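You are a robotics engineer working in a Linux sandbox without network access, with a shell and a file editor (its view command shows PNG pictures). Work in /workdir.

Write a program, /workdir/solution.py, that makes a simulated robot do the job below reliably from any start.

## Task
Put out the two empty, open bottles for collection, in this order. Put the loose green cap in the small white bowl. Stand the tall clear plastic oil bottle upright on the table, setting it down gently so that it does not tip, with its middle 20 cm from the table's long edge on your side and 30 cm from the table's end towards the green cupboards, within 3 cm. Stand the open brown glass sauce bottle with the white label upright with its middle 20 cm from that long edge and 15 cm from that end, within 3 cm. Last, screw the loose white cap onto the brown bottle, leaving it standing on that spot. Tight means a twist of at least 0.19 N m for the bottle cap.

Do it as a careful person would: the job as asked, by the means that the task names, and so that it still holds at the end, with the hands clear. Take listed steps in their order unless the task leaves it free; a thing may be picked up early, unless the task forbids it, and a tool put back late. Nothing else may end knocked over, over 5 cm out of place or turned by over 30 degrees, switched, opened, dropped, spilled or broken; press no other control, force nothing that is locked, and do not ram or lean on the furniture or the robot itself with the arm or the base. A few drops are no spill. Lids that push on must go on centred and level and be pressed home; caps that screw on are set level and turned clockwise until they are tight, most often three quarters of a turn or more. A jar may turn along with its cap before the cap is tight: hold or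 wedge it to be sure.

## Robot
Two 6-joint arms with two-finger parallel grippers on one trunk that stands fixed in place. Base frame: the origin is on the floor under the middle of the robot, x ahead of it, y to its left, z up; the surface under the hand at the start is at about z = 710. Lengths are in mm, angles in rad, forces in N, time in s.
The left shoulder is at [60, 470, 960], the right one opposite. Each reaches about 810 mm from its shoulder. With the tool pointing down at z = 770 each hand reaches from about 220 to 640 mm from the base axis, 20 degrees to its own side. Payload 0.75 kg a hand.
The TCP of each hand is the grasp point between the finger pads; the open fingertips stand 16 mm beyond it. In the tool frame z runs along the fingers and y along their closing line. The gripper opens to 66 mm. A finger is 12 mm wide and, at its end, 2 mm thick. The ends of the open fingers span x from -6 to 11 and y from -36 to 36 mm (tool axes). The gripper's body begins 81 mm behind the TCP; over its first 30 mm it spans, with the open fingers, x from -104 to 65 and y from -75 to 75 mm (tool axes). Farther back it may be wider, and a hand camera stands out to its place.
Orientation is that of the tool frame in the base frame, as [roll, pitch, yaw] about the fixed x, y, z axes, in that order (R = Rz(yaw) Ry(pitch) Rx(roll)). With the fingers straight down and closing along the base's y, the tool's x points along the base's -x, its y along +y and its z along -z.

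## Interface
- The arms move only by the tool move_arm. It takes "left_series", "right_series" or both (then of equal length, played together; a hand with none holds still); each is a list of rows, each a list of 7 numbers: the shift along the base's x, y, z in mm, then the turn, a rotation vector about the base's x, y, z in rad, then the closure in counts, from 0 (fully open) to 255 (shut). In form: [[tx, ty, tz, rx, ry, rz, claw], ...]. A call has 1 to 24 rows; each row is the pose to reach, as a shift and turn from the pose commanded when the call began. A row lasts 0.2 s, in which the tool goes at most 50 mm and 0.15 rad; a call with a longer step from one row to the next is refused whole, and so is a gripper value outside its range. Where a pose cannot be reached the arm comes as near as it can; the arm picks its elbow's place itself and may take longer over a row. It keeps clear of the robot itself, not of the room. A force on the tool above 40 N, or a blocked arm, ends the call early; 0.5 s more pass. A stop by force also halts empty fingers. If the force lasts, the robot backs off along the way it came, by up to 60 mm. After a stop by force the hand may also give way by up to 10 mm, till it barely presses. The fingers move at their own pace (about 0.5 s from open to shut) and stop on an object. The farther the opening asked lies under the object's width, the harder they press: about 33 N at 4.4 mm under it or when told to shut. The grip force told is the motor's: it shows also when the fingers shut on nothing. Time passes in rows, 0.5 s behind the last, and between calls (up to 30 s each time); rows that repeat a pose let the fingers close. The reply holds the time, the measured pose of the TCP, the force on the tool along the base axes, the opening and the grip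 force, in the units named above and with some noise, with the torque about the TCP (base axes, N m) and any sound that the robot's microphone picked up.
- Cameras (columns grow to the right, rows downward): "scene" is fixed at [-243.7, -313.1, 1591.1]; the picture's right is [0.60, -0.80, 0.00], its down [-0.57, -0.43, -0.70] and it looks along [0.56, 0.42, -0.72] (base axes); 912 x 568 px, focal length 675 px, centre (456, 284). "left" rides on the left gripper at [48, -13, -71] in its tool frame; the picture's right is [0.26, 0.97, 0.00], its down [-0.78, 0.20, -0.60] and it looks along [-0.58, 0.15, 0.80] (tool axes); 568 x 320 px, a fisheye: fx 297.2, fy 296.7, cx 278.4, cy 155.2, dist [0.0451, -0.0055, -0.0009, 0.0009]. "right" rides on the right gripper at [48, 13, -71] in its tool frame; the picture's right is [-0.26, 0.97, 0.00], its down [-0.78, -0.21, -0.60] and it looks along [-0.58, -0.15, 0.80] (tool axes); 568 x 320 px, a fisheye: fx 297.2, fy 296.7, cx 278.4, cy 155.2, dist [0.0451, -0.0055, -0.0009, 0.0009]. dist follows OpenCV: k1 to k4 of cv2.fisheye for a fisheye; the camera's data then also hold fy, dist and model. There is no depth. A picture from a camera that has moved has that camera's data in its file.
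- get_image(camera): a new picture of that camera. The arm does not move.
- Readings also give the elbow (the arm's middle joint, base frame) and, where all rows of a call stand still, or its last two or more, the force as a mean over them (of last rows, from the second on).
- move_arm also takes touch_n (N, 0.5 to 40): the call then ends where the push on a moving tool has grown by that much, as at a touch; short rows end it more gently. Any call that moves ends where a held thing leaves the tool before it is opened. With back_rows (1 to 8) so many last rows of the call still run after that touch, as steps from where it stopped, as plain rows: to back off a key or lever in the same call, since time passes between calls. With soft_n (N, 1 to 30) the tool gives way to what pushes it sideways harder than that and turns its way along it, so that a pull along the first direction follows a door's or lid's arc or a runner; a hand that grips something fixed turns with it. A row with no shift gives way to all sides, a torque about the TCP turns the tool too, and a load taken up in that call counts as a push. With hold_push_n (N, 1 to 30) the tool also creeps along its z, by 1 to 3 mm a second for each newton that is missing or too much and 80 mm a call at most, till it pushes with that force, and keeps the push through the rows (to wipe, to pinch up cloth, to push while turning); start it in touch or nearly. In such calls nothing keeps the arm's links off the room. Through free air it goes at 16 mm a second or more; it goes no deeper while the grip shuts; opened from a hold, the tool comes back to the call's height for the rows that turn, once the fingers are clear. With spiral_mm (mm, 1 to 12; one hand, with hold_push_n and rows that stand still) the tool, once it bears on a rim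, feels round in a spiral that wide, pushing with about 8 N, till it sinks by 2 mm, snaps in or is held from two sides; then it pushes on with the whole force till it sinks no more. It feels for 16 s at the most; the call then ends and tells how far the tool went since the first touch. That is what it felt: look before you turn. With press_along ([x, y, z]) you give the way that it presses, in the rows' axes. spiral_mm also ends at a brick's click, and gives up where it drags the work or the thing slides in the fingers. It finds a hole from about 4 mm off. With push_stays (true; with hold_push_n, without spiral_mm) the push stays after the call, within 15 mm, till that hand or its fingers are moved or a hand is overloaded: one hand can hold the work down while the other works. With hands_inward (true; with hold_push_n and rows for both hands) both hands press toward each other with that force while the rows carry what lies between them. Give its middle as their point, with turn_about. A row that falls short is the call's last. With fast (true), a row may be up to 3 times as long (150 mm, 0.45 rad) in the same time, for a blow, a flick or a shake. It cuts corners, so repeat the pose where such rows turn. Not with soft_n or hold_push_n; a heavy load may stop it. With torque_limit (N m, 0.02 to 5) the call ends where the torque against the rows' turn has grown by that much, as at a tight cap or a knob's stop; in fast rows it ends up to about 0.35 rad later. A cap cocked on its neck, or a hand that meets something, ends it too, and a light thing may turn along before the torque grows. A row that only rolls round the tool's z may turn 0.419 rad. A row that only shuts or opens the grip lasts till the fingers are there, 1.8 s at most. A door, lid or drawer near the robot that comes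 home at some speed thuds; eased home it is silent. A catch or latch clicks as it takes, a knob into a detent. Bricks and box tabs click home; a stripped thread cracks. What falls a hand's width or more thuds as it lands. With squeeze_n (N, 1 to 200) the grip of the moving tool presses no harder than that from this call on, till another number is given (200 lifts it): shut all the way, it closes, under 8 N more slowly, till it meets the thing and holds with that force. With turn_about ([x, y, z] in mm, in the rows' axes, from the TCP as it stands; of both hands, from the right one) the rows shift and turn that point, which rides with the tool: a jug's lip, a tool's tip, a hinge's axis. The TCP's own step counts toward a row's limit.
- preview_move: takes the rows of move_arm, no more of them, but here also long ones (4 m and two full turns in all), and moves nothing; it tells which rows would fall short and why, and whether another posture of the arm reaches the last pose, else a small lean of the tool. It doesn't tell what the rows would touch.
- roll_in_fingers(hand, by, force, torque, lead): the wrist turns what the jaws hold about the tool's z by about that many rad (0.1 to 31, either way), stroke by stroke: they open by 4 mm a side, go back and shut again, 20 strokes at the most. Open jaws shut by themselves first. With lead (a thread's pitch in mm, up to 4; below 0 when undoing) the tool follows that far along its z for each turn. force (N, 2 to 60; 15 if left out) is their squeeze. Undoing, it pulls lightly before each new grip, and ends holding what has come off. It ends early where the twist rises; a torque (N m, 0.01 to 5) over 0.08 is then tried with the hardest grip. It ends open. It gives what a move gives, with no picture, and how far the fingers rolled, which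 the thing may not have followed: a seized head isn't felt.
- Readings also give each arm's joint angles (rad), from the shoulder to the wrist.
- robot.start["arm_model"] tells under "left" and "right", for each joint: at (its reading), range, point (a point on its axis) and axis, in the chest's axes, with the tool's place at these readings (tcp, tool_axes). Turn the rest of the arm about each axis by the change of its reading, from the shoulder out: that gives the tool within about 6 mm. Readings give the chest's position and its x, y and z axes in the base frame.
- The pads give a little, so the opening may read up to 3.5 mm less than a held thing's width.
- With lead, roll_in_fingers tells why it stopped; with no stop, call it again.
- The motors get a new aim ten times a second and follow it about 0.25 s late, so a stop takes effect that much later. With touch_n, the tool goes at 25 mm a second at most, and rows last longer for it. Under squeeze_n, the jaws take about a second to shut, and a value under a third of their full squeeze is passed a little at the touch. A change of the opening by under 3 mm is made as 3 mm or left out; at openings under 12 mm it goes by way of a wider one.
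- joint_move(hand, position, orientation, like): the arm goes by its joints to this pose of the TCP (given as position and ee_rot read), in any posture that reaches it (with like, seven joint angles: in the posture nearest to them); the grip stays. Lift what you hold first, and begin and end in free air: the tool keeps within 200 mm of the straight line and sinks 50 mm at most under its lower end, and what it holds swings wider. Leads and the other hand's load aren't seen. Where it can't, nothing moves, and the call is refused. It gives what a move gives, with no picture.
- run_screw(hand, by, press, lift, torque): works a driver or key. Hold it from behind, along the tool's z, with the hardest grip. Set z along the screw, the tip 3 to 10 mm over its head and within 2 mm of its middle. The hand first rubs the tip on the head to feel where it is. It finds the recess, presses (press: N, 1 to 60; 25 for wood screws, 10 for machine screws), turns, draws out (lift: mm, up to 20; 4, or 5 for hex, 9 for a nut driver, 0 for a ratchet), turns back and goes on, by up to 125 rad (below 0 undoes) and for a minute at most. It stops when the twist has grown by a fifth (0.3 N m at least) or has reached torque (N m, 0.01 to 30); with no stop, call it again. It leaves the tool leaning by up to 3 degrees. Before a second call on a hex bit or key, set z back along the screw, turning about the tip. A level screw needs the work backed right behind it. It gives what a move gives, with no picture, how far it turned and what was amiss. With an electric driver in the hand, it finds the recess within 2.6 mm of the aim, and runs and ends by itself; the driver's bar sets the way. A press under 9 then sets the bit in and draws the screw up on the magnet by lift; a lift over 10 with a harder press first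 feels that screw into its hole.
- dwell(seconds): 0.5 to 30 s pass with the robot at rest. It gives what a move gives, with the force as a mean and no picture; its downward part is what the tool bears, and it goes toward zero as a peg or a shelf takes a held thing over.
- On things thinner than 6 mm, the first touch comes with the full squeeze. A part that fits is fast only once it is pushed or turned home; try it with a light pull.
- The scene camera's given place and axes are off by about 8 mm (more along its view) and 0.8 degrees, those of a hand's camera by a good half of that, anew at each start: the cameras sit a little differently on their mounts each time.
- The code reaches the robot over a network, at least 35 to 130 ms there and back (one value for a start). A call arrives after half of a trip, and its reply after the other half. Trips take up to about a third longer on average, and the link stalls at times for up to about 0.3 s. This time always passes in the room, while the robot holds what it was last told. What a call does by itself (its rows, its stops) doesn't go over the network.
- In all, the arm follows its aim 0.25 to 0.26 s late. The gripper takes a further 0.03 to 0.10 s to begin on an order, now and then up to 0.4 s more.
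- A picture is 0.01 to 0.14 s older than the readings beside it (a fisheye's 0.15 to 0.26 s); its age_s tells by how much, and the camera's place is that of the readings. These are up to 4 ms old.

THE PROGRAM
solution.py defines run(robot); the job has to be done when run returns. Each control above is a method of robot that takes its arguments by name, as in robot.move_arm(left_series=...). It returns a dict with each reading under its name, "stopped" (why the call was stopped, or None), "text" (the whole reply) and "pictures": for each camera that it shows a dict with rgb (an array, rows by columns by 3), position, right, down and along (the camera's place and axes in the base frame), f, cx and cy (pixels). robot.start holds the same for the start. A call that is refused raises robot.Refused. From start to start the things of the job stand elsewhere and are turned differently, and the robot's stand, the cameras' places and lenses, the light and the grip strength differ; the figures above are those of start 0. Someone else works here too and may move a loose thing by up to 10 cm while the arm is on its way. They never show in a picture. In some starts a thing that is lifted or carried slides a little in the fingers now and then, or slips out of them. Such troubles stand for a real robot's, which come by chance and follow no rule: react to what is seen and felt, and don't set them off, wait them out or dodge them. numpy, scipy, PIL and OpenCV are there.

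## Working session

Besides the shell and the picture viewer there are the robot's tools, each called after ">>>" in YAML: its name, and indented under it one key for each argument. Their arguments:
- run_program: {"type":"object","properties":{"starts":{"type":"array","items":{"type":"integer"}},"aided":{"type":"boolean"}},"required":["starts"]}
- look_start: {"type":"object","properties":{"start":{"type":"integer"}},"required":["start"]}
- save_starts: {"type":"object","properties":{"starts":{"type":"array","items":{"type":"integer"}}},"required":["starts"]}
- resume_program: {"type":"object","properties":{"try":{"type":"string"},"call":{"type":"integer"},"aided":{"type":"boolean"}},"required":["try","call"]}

Start 0 reads:
time: 0.0
left_position: [345.2, 78.5, 1013.9]
left_ee_rot: [3.129, -0.011, 3.141]
left_wrist_force: [-0.8, 0.6, -0.2]
left_ft_torque: [-0.07, -0.01, -0.01]
left_gripper_width: 65.9
left_grasp_force: 0.0
left_joint angles: [0.941, 0.466, 0.0, 1.063, 0.002, 1.628, 0.939]
left_elbow: [170.9, 318.0, 1200.8]
right_position: [312.1, -167.5, 1103.6]
right_ee_rot: [-3.133, -0.007, -3.14]
right_wrist_force: [0.8, 0.2, 0.2]
right_ft_torque: [-0.01, 0.02, 0.0]
right_gripper_width: 65.9
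right_grasp_force: 0.1
right_joint angles: [0.876, 0.14, 0.0, 1.246, 0.0, 1.765, 0.873]
right_elbow: [125.2, -392.0, 1249.0]
chest position: [-0.0, 0.3, 960.2]
chest axes: [[1.0, 0.0, 0.0], [0.0, 1.0, 0.0], [0.0, 0.0, 1.0]]
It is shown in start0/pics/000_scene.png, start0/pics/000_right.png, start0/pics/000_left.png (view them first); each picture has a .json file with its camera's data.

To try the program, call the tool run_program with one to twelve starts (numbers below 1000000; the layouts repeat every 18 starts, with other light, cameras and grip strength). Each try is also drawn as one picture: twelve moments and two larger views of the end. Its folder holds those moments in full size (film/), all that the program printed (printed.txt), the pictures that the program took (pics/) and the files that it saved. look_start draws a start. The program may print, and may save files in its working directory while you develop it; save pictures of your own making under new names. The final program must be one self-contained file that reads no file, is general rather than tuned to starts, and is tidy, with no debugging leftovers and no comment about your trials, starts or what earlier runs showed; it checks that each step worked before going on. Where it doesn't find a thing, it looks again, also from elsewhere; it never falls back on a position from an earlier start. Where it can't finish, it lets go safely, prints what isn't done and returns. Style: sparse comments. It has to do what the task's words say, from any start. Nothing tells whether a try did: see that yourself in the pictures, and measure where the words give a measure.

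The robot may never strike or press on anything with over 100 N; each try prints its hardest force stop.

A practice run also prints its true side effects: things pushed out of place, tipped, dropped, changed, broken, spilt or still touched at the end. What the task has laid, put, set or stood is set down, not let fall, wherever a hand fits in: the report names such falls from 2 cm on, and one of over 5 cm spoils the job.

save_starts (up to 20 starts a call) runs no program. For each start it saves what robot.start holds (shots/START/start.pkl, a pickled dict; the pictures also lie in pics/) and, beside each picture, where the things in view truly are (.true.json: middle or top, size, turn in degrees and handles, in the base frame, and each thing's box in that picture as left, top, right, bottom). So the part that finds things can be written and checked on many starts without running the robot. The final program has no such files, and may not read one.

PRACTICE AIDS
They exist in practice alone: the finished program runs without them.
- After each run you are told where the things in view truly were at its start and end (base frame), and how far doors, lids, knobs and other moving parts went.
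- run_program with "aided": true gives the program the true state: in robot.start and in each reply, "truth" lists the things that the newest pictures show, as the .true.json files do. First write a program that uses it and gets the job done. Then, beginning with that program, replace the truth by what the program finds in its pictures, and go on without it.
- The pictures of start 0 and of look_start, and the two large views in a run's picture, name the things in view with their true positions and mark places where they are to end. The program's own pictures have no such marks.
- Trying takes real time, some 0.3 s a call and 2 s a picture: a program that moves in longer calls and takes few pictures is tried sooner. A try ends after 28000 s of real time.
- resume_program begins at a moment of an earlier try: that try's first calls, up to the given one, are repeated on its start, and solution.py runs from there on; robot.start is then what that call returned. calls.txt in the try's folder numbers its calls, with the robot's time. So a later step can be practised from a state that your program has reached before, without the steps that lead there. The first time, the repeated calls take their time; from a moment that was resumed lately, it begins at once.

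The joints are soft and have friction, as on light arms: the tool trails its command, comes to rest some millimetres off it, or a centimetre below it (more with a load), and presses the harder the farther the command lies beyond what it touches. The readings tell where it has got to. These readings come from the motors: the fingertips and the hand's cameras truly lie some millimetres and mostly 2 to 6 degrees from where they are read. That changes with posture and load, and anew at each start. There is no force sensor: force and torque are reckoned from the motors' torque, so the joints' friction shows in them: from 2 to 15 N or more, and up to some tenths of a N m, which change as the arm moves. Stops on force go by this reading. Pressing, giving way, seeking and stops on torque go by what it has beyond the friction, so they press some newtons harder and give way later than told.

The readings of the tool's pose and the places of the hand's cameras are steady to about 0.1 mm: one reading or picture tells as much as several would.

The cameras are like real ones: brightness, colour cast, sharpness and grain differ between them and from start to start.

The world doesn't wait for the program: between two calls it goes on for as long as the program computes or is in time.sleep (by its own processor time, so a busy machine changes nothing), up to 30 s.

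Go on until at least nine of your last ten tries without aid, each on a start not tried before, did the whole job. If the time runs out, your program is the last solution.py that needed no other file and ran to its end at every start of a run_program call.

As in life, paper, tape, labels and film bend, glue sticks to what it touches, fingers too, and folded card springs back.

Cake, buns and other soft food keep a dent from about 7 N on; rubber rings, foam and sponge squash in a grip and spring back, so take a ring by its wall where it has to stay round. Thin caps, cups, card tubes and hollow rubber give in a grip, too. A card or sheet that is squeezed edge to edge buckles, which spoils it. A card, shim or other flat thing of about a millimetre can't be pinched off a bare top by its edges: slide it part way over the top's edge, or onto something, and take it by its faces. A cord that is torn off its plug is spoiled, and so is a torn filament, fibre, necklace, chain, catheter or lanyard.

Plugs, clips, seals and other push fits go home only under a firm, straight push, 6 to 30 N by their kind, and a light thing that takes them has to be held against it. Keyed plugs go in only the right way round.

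```bash
cd /workdir; ls -laR . | head -60; cat start0/pics/*.json; python3 -c "import sys, numpy, scipy, cv2, PIL; print(sys.version, numpy.__version__, scipy.__version__, cv2.__version__)"; nproc; free -g
```

```text
.:
total 16
drwxr-xr-x  4 agent agent 4096 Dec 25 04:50 .
drwxr-xr-x 22 root  root  4096 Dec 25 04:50 ..
drwxr-xr-x  2 agent agent 4096 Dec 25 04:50 pics
drwxr-xr-x  3 agent agent 4096 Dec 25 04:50 start0

./pics:
total 8
drwxr-xr-x 2 agent agent 4096 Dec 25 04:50 .
drwxr-xr-x 4 agent agent 4096 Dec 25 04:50 ..

./start0:
total 12
drwxr-xr-x 3 agent agent 4096 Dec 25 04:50 .
drwxr-xr-x 4 agent agent 4096 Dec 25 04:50 ..
drwxr-xr-x 2 agent agent 4096 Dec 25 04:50 pics

./start0/pics:
total 1232
drwxr-xr-x 2 agent agent   4096 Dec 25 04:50 .
drwxr-xr-x 3 agent agent   4096 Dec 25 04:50 ..
-rw-r--r-- 1 agent agent    271 Jan  1  1970 000_left.json
-rw-r--r-- 1 agent agent 264247 Jan  1  1970 000_left.png
-rw-r--r-- 1 agent agent    274 Jan  1  1970 000_right.json
-rw-r--r-- 1 agent agent 263938 Jan  1  1970 000_right.png
-rw-r--r-- 1 agent agent    197 Jan  1  1970 000_scene.json
-rw-r--r-- 1 agent agent 707861 Jan  1  1970 000_scene.png
{"position": [296.7, 65.1, 1084.4], "right": [-0.2553, 0.9667, 0.0152], "down": [0.7822, 0.1972, 0.591], "along": [0.5683, 0.1628, -0.8066], "f": 297.2, "cx": 278.4, "cy": 155.2, "fy": 296.7, "dist": [0.0451, -0.0055, -0.0009, 0.0009], "model": "fisheye", "age_s": 0.158}{"position": [265.9, -154.3, 1174.7], "right": [0.254, 0.9672, -0.0095], "down": [0.7803, -0.1991, 0.5928], "along": [0.5715, -0.158, -0.8052], "f": 297.2, "cx": 278.4, "cy": 155.2, "fy": 296.7, "dist": [0.0451, -0.0055, -0.0009, 0.0009], "model": "fisheye", "age_s": 0.176}{"position": [-243.7, -313.1, 1591.1], "right": [0.5986, -0.801, 0.0], "down": [-0.5739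, -0.4289, -0.6977], "along": [0.5588, 0.4176, -0.7164], "f": 675.0, "cx": 456.0, "cy": 284.0, "age_s": 0.056}3.13.15 (main, Aug  5 2026, 12:25:43) [GCC 15.3.0] 2.3.5 1.16.1 4.12.0
2
               total        used        free      shared  buff/cache   available
Mem:               3           0           3           0           0           3
Swap:              0           0           0
```

View /workdir/start0/pics/000_scene.png

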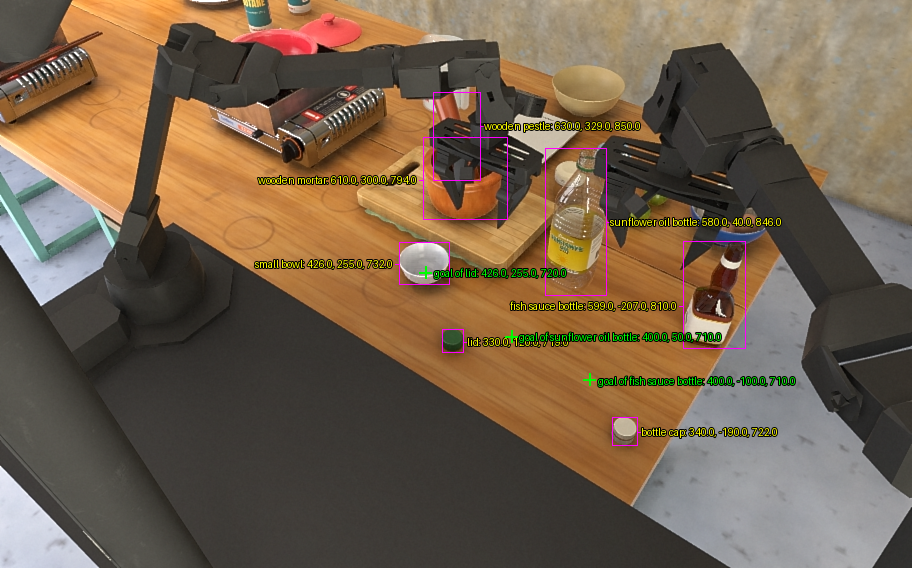

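View /workdir/start0/pics/000_right.png

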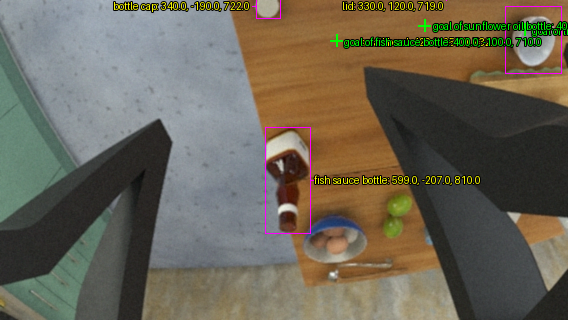

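View /workdir/start0/pics/000_left.png

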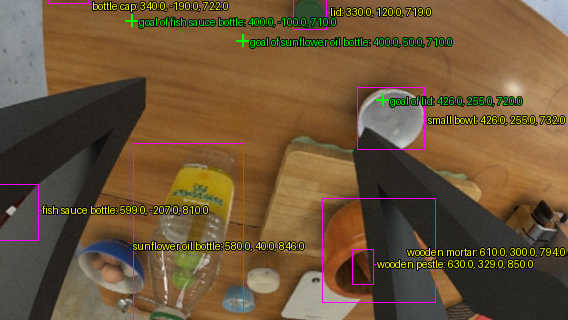

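>>> save_starts:
  starts: [0,1,2,3,4,5,6,7,8,9,10,11,12,13,14,15,16,17]

```text
shots/0: start.pkl, pics/000_scene.true.json, pics/000_right.true.json, pics/000_left.true.json
shots/1: start.pkl, pics/000_scene.true.json, pics/000_right.true.json, pics/000_left.true.json
shots/2: start.pkl, pics/000_scene.true.json, pics/000_right.true.json, pics/000_left.true.json
shots/3: start.pkl, pics/000_scene.true.json, pics/000_right.true.json, pics/000_left.true.json
shots/4: start.pkl, pics/000_scene.true.json, pics/000_right.true.json, pics/000_left.true.json
shots/5: start.pkl, pics/000_scene.true.json, pics/000_right.true.json, pics/000_left.true.json
shots/6: start.pkl, pics/000_scene.true.json, pics/000_right.true.json, pics/000_left.true.json
shots/7: start.pkl, pics/000_scene.true.json, pics/000_right.true.json, pics/000_left.true.json
shots/8: start.pkl, pics/000_scene.true.json, pics/000_right.true.json, pics/000_left.true.json
shots/9: start.pkl, pics/000_scene.true.json, pics/000_right.true.json, pics/000_left.true.json
shots/10: start.pkl, pics/000_scene.true.json, pics/000_right.true.json, pics/000_left.true.json
shots/11: start.pkl, pics/000_scene.true.json, pics/000_right.true.json, pics/000_left.true.json
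shots/12: start.pkl, pics/000_scene.true.json, pics/000_right.true.json, pics/000_left.true.json
shots/13: start.pkl, pics/000_scene.true.json, pics/000_right.true.json, pics/000_left.true.json
shots/14: start.pkl, pics/000_scene.true.json, pics/000_right.true.json, pics/000_left.true.json
shots/15: start.pkl, pics/000_scene.true.json, pics/000_right.true.json, pics/000_left.true.json
shots/16: start.pkl, pics/000_scene.true.json, pics/000_right.true.json, pics/000_left.true.json
shots/17: start.pkl, pics/000_scene.true.json, pics/000_right.true.json, pics/000_left.true.json
```

>>> look_start:
  start: 1

```text
time: 0.0
left_position: [339.8, 101.0, 1015.2]
left_ee_rot: [3.131, -0.007, 3.142]
left_wrist_force: [0.3, -0.3, 0.2]
left_ft_torque: [0.0, -0.01, -0.01]
left_gripper_width: 65.9
left_grasp_force: 0.0
left_joint angles: [0.922, 0.377, 0.0, 1.203, 0.0, 1.578, 0.922]
left_elbow: [160.0, 338.0, 1217.1]
right_position: [310.6, -170.1, 1108.9]
right_ee_rot: [-3.136, -0.007, -3.142]
right_wrist_force: [-0.6, -0.2, 0.6]
right_ft_torque: [0.01, -0.04, 0.06]
right_gripper_width: 65.9
right_grasp_force: 0.1
right_joint angles: [0.873, 0.133, 0.0, 1.239, 0.003, 1.778, 0.873]
right_elbow: [124.1, -394.1, 1249.1]
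chest position: [-0.0, 0.1, 960.0]
chest axes: [[1.0, 0.0, 0.0], [0.0, 1.0, 0.0], [0.0, 0.0, 1.0]]
pictures: runs/002_start1/pics/000_scene.png, runs/002_start1/pics/000_right.png, runs/002_start1/pics/000_left.png
```

```bash
cd /workdir; ls shots/0 shots/0/pics; cat shots/0/pics/000_scene.true.json; echo; cat shots/1/pics/000_scene.true.json; echo; python3 -c "
import pickle
d=pickle.load(open('shots/0/start.pkl','rb'))
for k,v in d.items():
    if k=='pictures':
        for c,p in v.items(): print(c,{a:(b if a!='rgb' else b.shape) for a,b in p.items()})
    else: print(k,':',v)
"; pip list 2>/dev/null
```

```text
shots/0:
pics
start.pkl

shots/0/pics:
000_left.json
000_left.png
000_left.true.json
000_right.json
000_right.png
000_right.true.json
000_scene.json
000_scene.png
000_scene.true.json
{"time_s": 0.0, "things": [{"name": "lid", "centre": [330.0, 120.0, 719.0], "size": [37.0, 37.0, 18.0], "yaw": -90.0, "tilt": 0, "foot_top_z": [710.0, 728.0], "box": [442, 329, 463, 352]}, {"name": "small bowl", "centre": [426.0, 255.0, 732.0], "size": [90.0, 90.0, 45.0], "yaw": -165.0, "tilt": 0, "foot_top_z": [710.0, 755.0], "box": [399, 242, 449, 284]}, {"name": "sunflower oil bottle", "centre": [580.0, 40.0, 846.0], "size": [80.0, 80.0, 273.0], "yaw": -90.0, "tilt": 0, "foot_top_z": [710.0, 983.0], "box": [545, 148, 606, 295]}, {"name": "arm mounting strip", "top": [340.0, 400.0, 710.0], "size": [1200.0, 260.0], "yaw": -90.0}, {"name": "fish sauce bottle", "centre": [599.0, -207.0, 810.0], "size": [69.0, 69.0, 200.0], "yaw": 111.0, "tilt": 0, "foot_top_z": [710.0, 910.0], "box": [683, 241, 745, 348]}, {"name": "bottle cap", "centre": [340.0, -190.0, 722.0], "size": [32.0, 32.0, 24.0], "yaw": -90.0, "tilt": 0, "foot_top_z": [710.0, 734.0], "box": [612, 417, 637, 445]}, {"name":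 "wooden mortar", "centre": [610.0, 300.0, 794.0], "size": [156.0, 152.0, 103.0], "yaw": 150.0, "tilt": 0, "foot_top_z": [743.0, 846.0], "box": [423, 137, 507, 219]}, {"name": "wooden pestle", "centre": [630.0, 329.0, 850.0], "size": [46.0, 45.0, 224.0], "yaw": -69.0, "tilt": 49, "foot_top_z": [753.0, 948.0], "box": [433, 92, 480, 180]}]}
{"time_s": 0.0, "things": [{"name": "lid", "centre": [238.0, 120.0, 719.0], "size": [37.0, 37.0, 18.0], "yaw": -90.0, "tilt": 0, "foot_top_z": [710.0, 728.0], "box": [351, 370, 380, 398]}, {"name": "small bowl", "centre": [274.0, 199.0, 732.0], "size": [90.0, 90.0, 45.0], "yaw": -94.0, "tilt": 0, "foot_top_z": [710.0, 755.0], "box": [343, 309, 409, 361]}, {"name": "sunflower oil bottle", "centre": [488.0, 40.0, 846.0], "size": [80.0, 80.0, 273.0], "yaw": -90.0, "tilt": 0, "foot_top_z": [710.0, 983.0], "box": [534, 183, 616, 403]}, {"name": "arm mounting strip", "top": [340.0, 400.0, 710.0], "size": [1200.0, 260.0], "yaw": -90.0}, {"name": "fish sauce bottle", "centre": [534.0, -181.0, 810.0], "size": [69.0, 69.0, 200.0], "yaw": -104.0, "tilt": 0, "foot_top_z": [710.0, 910.0], "box": [667, 324, 751, 508]}, {"name": "wooden pestle", "centre": [538.0, 329.0, 851.0], "size": [46.0, 45.0, 224.0], "yaw": -69.0, "tilt": 49, "foot_top_z": [753.0, 948.0], "box": [498, 136, 533, 231]}, {"name": "wooden mortar", "centre": [518.0, 300.0, 794.0], "size": [156.0, 152.0, 103.0], "yaw": 150.0, "tilt": 0, "foot_top_z": [743.0, 846.0], "box": [459, 197, 563, 289]}, {"name": "bottle cap", "centre": [340.0, -190.0, 722.0], "size": [32.0, 32.0, 24.0], "yaw": -90.0, "tilt": 0, "foot_top_z": [710.0, 734.0], "box": [527, 513, 561, 555]}, {"name": "chopping board", "centre": [518.0, 320.0, 729.0], "size": [357.0, 215.0, 28.0], "yaw": -90.0, "tilt": 0, "foot_top_z":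 [715.0, 743.0], "box": [410, 228, 616, 350]}, {"name": "non-slip mat", "centre": [515.0, 308.0, 712.0], "size": [320.0, 210.0, 5.0], "yaw": -90.0, "tilt": 0, "foot_top_z": [710.0, 715.0], "box": [410, 258, 613, 351]}]}
stopped : None
text : time: 0.0
left_position: [345.2, 78.5, 1013.9]
left_ee_rot: [3.129, -0.011, 3.141]
left_wrist_force: [-0.8, 0.6, -0.2]
left_ft_torque: [-0.07, -0.01, -0.01]
left_gripper_width: 65.9
left_grasp_force: 0.0
left_joint angles: [0.941, 0.466, 0.0, 1.063, 0.002, 1.628, 0.939]
left_elbow: [170.9, 318.0, 1200.8]
right_position: [312.1, -167.5, 1103.6]
right_ee_rot: [-3.133, -0.007, -3.14]
right_wrist_force: [0.8, 0.2, 0.2]
right_ft_torque: [-0.01, 0.02, 0.0]
right_gripper_width: 65.9
right_grasp_force: 0.1
right_joint angles: [0.876, 0.14, 0.0, 1.246, 0.0, 1.765, 0.873]
right_elbow: [125.2, -392.0, 1249.0]
chest position: [-0.0, 0.3, 960.2]
chest axes: [[1.0, 0.0, 0.0], [0.0, 1.0, 0.0], [0.0, 0.0, 1.0]]
time : 0.0
left_position : [345.2, 78.5, 1013.9]
left_ee_rot : [3.129, -0.011, 3.141]
left_wrist_force : [-0.8, 0.6, -0.2]
left_ft_torque : [-0.07, -0.01, -0.01]
left_gripper_width : 65.9
left_grasp_force : 0.0
left_joint angles : [0.941, 0.466, 0.0, 1.063, 0.002, 1.628, 0.939]
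left_elbow : [170.9, 318.0, 1200.8]
right_position : [312.1, -167.5, 1103.6]
right_ee_rot : [-3.133, -0.007, -3.14]
right_wrist_force : [0.8, 0.2, 0.2]
right_ft_torque : [-0.01, 0.02, 0.0]
right_gripper_width : 65.9
right_grasp_force : 0.1
right_joint angles : [0.876, 0.14, 0.0, 1.246, 0.0, 1.765, 0.873]
right_elbow : [125.2, -392.0, 1249.0]
chest position : [-0.0, 0.3, 960.2]
chest axes : [[1.0, 0.0, 0.0], [0.0, 1.0, 0.0], [0.0, 0.0, 1.0]]
scene {'position': array([-243.7, -313.1, 1591.1]), 'right': array([ 0.5986, -0.801 ,  0.    ]), 'down': array([-0.5739, -0.4289, -0.6977]), 'along': array([ 0.5588,  0.4176, -0.7164]), 'f': 675.0, 'cx': 456.0, 'cy': 284.0, 'age_s': 0.056, 'rgb': (568, 912, 3)}
right {'position': array([ 265.9, -154.3, 1174.7]), 'right': array([ 0.254 ,  0.9672, -0.0095]), 'down': array([ 0.7803, -0.1991,  0.5928]), 'along': array([ 0.5715, -0.158 , -0.8052]), 'f': 297.2, 'cx': 278.4, 'cy': 155.2, 'fy': 296.7, 'dist': array([ 0.0451, -0.0055, -0.0009,  0.0009]), 'model': 'fisheye', 'age_s': 0.176, 'rgb': (320, 568, 3)}
left {'position': array([ 296.7,   65.1, 1084.4]), 'right': array([-0.2553,  0.9667,  0.0152]), 'down': array([0.7822, 0.1972, 0.591 ]), 'along': array([ 0.5683,  0.1628, -0.8066]), 'f': 297.2, 'cx': 278.4, 'cy': 155.2, 'fy': 296.7, 'dist': array([ 0.0451, -0.0055, -0.0009,  0.0009]), 'model': 'fisheye', 'age_s': 0.158, 'rgb': (320, 568, 3)}
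arm_model : {'left': {'at': [0.94091, 0.46548, 0.0, 1.06378, 0.00157, 1.62892, 0.93916], 'range': [[-3.05433, 3.05433], [-1.81514, 1.22173], [0.0, 0.0], [0.03491, 3.10669], [-3.05433, 3.05433], [-1.8326, 2.19911], [-3.05433, 3.05433]], 'point': [[60.0, 470.0, -48.0], [60.0, 470.0, 0.0], [60.0, 470.0, 0.0], [170.7, 318.2, 241.4], [288.4, 156.7, 249.7], [347.2, 76.0, 253.8], [346.1, 77.3, 149.1]], 'axis': [[0.0, 0.0, -1.0], [0.8081, 0.5891, 0.0], [0.0, 0.0, 0.0], [0.8081, 0.5891, 0.0], [-0.5886, 0.8074, -0.0416], [0.8081, 0.589, -0.0016], [0.0111, -0.0124, 0.9999]], 'slides': [False, False, False, False, False, False, False], 'tcp': [345.1, 78.5, 54.1], 'tool_axes': [[-0.9999, 0.0008, 0.0103], [0.001, 0.9999, 0.0124], [-0.0103, 0.0124, -0.9999]]}, 'right': {'at': [0.87581, 0.1405, 0.0, 1.24686, 0.00087, 1.76523, 0.87336], 'range': [[-3.05433, 3.05433], [-1.81514, 1.22173], [0.0, 0.0], [0.03491, 3.10669], [-3.05433, 3.05433], [-1.8326, 2.19911], [-3.05433, 3.05433]], 'point': [[60.0, -470.0, -48.1], [60.0, -470.0, 0.0], [60.0, -470.0, 0.0], [124.7, -392.5, 288.7], [250.6, -241.4, 325.2], [313.6, -165.9, 343.4], [312.8, -166.7, 238.7]], 'axis': [[0.0, 0.0, 1.0], [-0.768, 0.6404, 0.0], [0.0, 0.0, 0.0], [-0.768, 0.6404, 0.0], [0.6297, 0.7551, 0.1824], [-0.7681, 0.6403, 0.0008], [-0.0077, -0.008, -0.9999]], 'slides': [False, False, False, False, False, False, False], 'tcp': [312.1, -167.5, 143.7], 'tool_axes': [[-1.0, -0.0017, 0.0069], [-0.0018, 1.0, -0.008], [-0.0069, -0.008, -0.9999]]}}
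```

View /workdir/runs/002_start1/pics/000_scene.png

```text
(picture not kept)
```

```bash
cd /workdir; cat > tab.py <<'E'
import json,pickle,sys,glob
import numpy as np
for s in range(18):
    d=pickle.load(open(f'shots/{s}/start.pkl','rb'))
    th={}
    for c in ('scene','left','right'):
        for t in json.load(open(f'shots/{s}/pics/000_{c}.true.json'))['things']:
            th[t['name']]=t
    print('---',s,'scene',d['pictures']['scene']['position'],d['pictures']['scene']['along'],d['pictures']['scene']['f'],'L',d['left_position'],'R',d['right_position'],d['chest position'])
    print('   '+'; '.join(f"{n}:{[int(x) for x in t.get('centre',t.get('top'))]} y{t['yaw']:.0f}" for n,t in sorted(th.items())))
E
python3 tab.py
python3 - <<'E'
from PIL import Image
for k in range(3):
    W=Image.new('RGB',(912*2,568*3))
    for i in range(6):
        W.paste(Image.open(f'/workdir/shots/{k*6+i}/pics/000_scene.png'),((i%2)*912,(i//2)*568))
    W.save(f'/tmp/m{k}.png')
E
```

```text
--- 0 scene [-243.7 -313.1 1591.1] [ 0.5588  0.4176 -0.7164] 675.0 L [345.2, 78.5, 1013.9] R [312.1, -167.5, 1103.6] [-0.0, 0.3, 960.2]
   arm mounting strip:[340, 400, 710] y-90; bottle cap:[340, -190, 722] y-90; fish sauce bottle:[599, -207, 810] y111; lid:[330, 120, 719] y-90; small bowl:[426, 255, 732] y-165; sunflower oil bottle:[580, 40, 846] y-90; wooden mortar:[610, 300, 794] y150; wooden pestle:[630, 329, 850] y-69
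--- 1 scene [  73.1 -655.7 1277.6] [ 0.3112  0.8248 -0.472 ] 743.0 L [339.8, 101.0, 1015.2] R [310.6, -170.1, 1108.9] [-0.0, 0.1, 960.0]
   arm mounting strip:[340, 400, 710] y-90; bottle cap:[340, -190, 722] y-90; chopping board:[518, 320, 729] y-90; fish sauce bottle:[534, -181, 810] y-104; lid:[238, 120, 719] y-90; non-slip mat:[515, 308, 712] y-90; small bowl:[274, 199, 732] y-94; sunflower oil bottle:[488, 40, 846] y-90; wooden mortar:[518, 300, 794] y150; wooden pestle:[538, 329, 851] y-69
--- 2 scene [-167.7 -871.7 1351. ] [ 0.4312  0.8177 -0.3814] 780.3 L [301.1, 187.3, 1086.3] R [331.4, -125.0, 1015.0] [-0.2, 0.1, 960.0]
   arm mounting strip:[340, 450, 710] y-90; bottle cap:[340, -140, 722] y-90; fish sauce bottle:[488, -48, 810] y79; lid:[330, 170, 719] y-90; small bowl:[422, 242, 732] y161; sunflower oil bottle:[580, 90, 846] y-90; wooden pestle:[630, 379, 850] y-69
--- 3 scene [-152.  -428.5 1587.1] [ 0.5305  0.4514 -0.7175] 780.3 L [349.8, 56.7, 1015.3] R [372.8, -190.2, 1015.9] [0.1, -0.0, 959.8]
   arm mounting strip:[390, 350, 710] y-90; bottle cap:[390, -240, 722] y-90; chopping board:[569, 270, 729] y-90; fish sauce bottle:[522, -196, 810] y-95; lid:[289, 70, 719] y-90; non-slip mat:[566, 258, 712] y-90; small bowl:[383, 264, 732] y115; sunflower oil bottle:[539, -10, 846] y-90; wooden mortar:[569, 250, 794] y150; wooden pestle:[589, 279, 851] y-69
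--- 4 scene [-254.2 -319.1 1612.6] [ 0.6774  0.2832 -0.6789] 780.3 L [349.0, 60.9, 1015.1] R [326.6, -262.2, 1127.3] [-0.0, -0.0, 960.1]
   arm mounting strip:[440, 300, 710] y-90; bottle cap:[440, -290, 722] y-90; chopping board:[631, 220, 729] y-90; fish sauce bottle:[596, -236, 810] y169; lid:[351, 20, 719] y-90; non-slip mat:[628, 208, 712] y-90; small bowl:[342, 179, 732] y-23; sunflower oil bottle:[601, -60, 846] y-90; wooden mortar:[631, 200, 794] y150; wooden pestle:[651, 229, 851] y-69
--- 5 scene [-124.1   22.2 1497.1] [ 0.6469  0.1732 -0.7426] 373.0 L [339.3, 101.1, 1015.2] R [361.5, -211.1, 1046.3] [0.0, -0.0, 960.0]
   arm mounting strip:[340, 400, 710] y-90; bottle cap:[340, -190, 722] y-90; chopping board:[610, 320, 729] y-90; fish sauce bottle:[620, -141, 810] y-28; lid:[330, 120, 719] y-90; small bowl:[367, 310, 732] y-20; sunflower oil bottle:[580, 40, 846] y-90; wooden mortar:[610, 300, 794] y150; wooden pestle:[630, 329, 850] y-69
--- 6 scene [-311.1 -275.4 1638.3] [ 0.6602  0.2865 -0.6943] 780.3 L [274.6, 93.6, 1057.5] R [315.4, -161.2, 1088.6] [0.0, -0.0, 960.1]
   arm mounting strip:[340, 400, 710] y-90; bottle cap:[340, -190, 722] y-90; fish sauce bottle:[583, -202, 810] y129; lid:[243, 120, 719] y-90; small bowl:[338, 174, 732] y21; sunflower oil bottle:[493, 40, 846] y-90; wooden mortar:[523, 300, 794] y150; wooden pestle:[543, 329, 851] y-69
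--- 7 scene [-272.3 -391.6 1484. ] [ 0.6886  0.4379 -0.578 ] 780.3 L [330.5, 126.7, 1048.8] R [264.4, -120.7, 1095.2] [-0.0, 0.2, 960.1]
   arm mounting strip:[390, 350, 710] y-90; bottle cap:[390, -240, 722] y-90; chopping board:[581, 270, 729] y-90; fish sauce bottle:[579, -160, 810] y152; lid:[301, 70, 719] y-90; non-slip mat:[578, 258, 712] y-90; small bowl:[368, 291, 732] y11; sunflower oil bottle:[551, -10, 846] y-90; wooden mortar:[581, 250, 794] y150; wooden pestle:[601, 279, 851] y-69
--- 8 scene [-169.8 -876.6 1359.6] [ 0.4381  0.811  -0.3877] 780.3 L [313.8, 165.5, 1088.8] R [340.1, -97.1, 1015.0] [-0.1, -0.0, 960.0]
   arm mounting strip:[340, 450, 710] y-90; bottle cap:[340, -140, 722] y-90; fish sauce bottle:[489, -76, 810] y-10; lid:[330, 170, 719] y-90; small bowl:[382, 396, 732] y-82; sunflower oil bottle:[580, 90, 846] y-90
--- 9 scene [-332.  -351.2 1482.2] [ 0.7032  0.4019 -0.5865] 780.3 L [340.5, 98.2, 1015.6] R [323.6, -144.2, 1051.1] [0.0, -0.0, 960.0]
   arm mounting strip:[340, 400, 710] y-90; bottle cap:[340, -190, 722] y-90; chopping board:[524, 320, 729] y-90; fish sauce bottle:[538, -163, 810] y38; lid:[244, 120, 719] y-90; non-slip mat:[521, 308, 712] y-90; small bowl:[311, 318, 732] y-5; sunflower oil bottle:[494, 40, 846] y-90; wooden mortar:[524, 300, 794] y150; wooden pestle:[544, 329, 851] y-69
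--- 10 scene [-122.8   -2.6 1494.7] [ 0.6483 -0.0205 -0.7611] 387.5 L [334.4, 117.4, 1036.6] R [374.4, -185.7, 1015.9] [-0.0, 0.1, 959.9]
   arm mounting strip:[290, 350, 710] y-90; bottle cap:[290, -240, 722] y-90; chopping board:[560, 270, 729] y-90; fish sauce bottle:[641, -164, 810] y-154; lid:[280, 70, 719] y-90; non-slip mat:[557, 258, 712] y-90; small bowl:[323, 297, 732] y78; sunflower oil bottle:[530, -10, 846] y-90; wooden mortar:[560, 250, 794] y150; wooden pestle:[580, 279, 850] y-69
--- 11 scene [-264.3 -262.5 1679.6] [ 0.5799  0.2431 -0.7776] 780.3 L [284.1, 59.8, 1059.3] R [286.5, -209.0, 1112.6] [-0.1, 0.1, 960.3]
   arm mounting strip:[290, 350, 710] y-90; bottle cap:[290, -240, 722] y-90; fish sauce bottle:[429, -241, 810] y95; lid:[280, 70, 719] y-90; small bowl:[294, 261, 732] y-101; sunflower oil bottle:[530, -10, 846] y-90; wooden mortar:[560, 250, 794] y150; wooden pestle:[580, 279, 850] y-69
--- 12 scene [-191.9 -545.9 1336. ] [ 0.5946  0.6246 -0.5062] 780.3 L [344.5, 82.3, 1014.4] R [306.7, -178.5, 1068.0] [-0.0, -0.1, 960.0]
   arm mounting strip:[390, 350, 710] y-90; bottle cap:[390, -240, 722] y-90; chopping board:[586, 270, 729] y-90; fish sauce bottle:[543, -125, 810] y-150; lid:[306, 70, 719] y-90; non-slip mat:[583, 258, 712] y-90; small bowl:[316, 264, 732] y31; sunflower oil bottle:[556, -10, 846] y-90; wooden mortar:[586, 250, 794] y150; wooden pestle:[606, 279, 851] y-69
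--- 13 scene [-227.1 1688.3 1247.5] [ 0.3229 -0.8867 -0.3309] 780.3 L [373.8, 188.3, 1016.3] R [269.4, -106.1, 1064.1] [0.1, -0.1, 960.0]
   arm mounting strip:[340, 400, 710] y-90; bottle cap:[340, -190, 722] y-90; chopping board:[610, 320, 729] y-90; fish sauce bottle:[492, -89, 810] y-62; lid:[330, 120, 719] y-90; non-slip mat:[607, 308, 712] y-90; small bowl:[422, 260, 732] y-113; sunflower oil bottle:[580, 40, 846] y-90; wooden mortar:[610, 300, 794] y150; wooden pestle:[630, 329, 850] y-69
--- 14 scene [-251.2 -427.  1481.5] [ 0.6279  0.4915 -0.6034] 780.3 L [280.7, 74.4, 1065.0] R [318.3, -155.5, 1041.4] [-0.1, -0.1, 960.1]
   arm mounting strip:[340, 400, 710] y-90; bottle cap:[340, -190, 722] y-90; fish sauce bottle:[518, -185, 810] y-17; lid:[252, 120, 719] y-90; small bowl:[331, 337, 732] y158; sunflower oil bottle:[502, 40, 846] y-90; wooden mortar:[532, 300, 794] y150; wooden pestle:[552, 329, 851] y-69
--- 15 scene [ -52.8 -354.5 2112.4] [ 0.2844  0.3355 -0.8981] 780.3 L [331.8, 124.6, 1016.1] R [305.0, -180.4, 1076.9] [0.0, -0.0, 960.1]
   arm mounting strip:[340, 400, 710] y-90; bottle cap:[340, -190, 722] y-90; chopping board:[610, 320, 729] y-90; fish sauce bottle:[650, -130, 810] y-162; lid:[330, 120, 719] y-90; non-slip mat:[607, 308, 712] y-90; small bowl:[336, 246, 732] y21; sunflower oil bottle:[580, 40, 846] y-90; wooden mortar:[610, 300, 794] y150; wooden pestle:[630, 329, 850] y-69
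--- 16 scene [-350.8 -269.9 1578.7] [ 0.5856  0.4013 -0.7043] 717.5 L [287.1, 43.8, 1057.7] R [366.6, -201.9, 1047.0] [-0.0, 0.0, 960.1]
   arm mounting strip:[290, 350, 710] y-90; bottle cap:[290, -240, 722] y-90; fish sauce bottle:[497, -219, 810] y19; lid:[280, 70, 719] y-90; small bowl:[287, 287, 732] y63; sunflower oil bottle:[530, -10, 846] y-90; wooden mortar:[560, 250, 794] y150; wooden pestle:[580, 279, 850] y-69
--- 17 scene [-351.9 1349.3 1647.2] [ 0.412  -0.7153 -0.5644] 626.5 L [289.9, 14.9, 1071.9] R [293.5, -197.1, 1095.5] [-0.3, 0.1, 960.0]
   arm mounting strip:[340, 300, 710] y-90; bottle cap:[340, -290, 722] y-90; fish sauce bottle:[605, -297, 810] y15; lid:[330, 20, 719] y-90; small bowl:[344, 248, 732] y-120; sunflower oil bottle:[580, -60, 846] y-90
```

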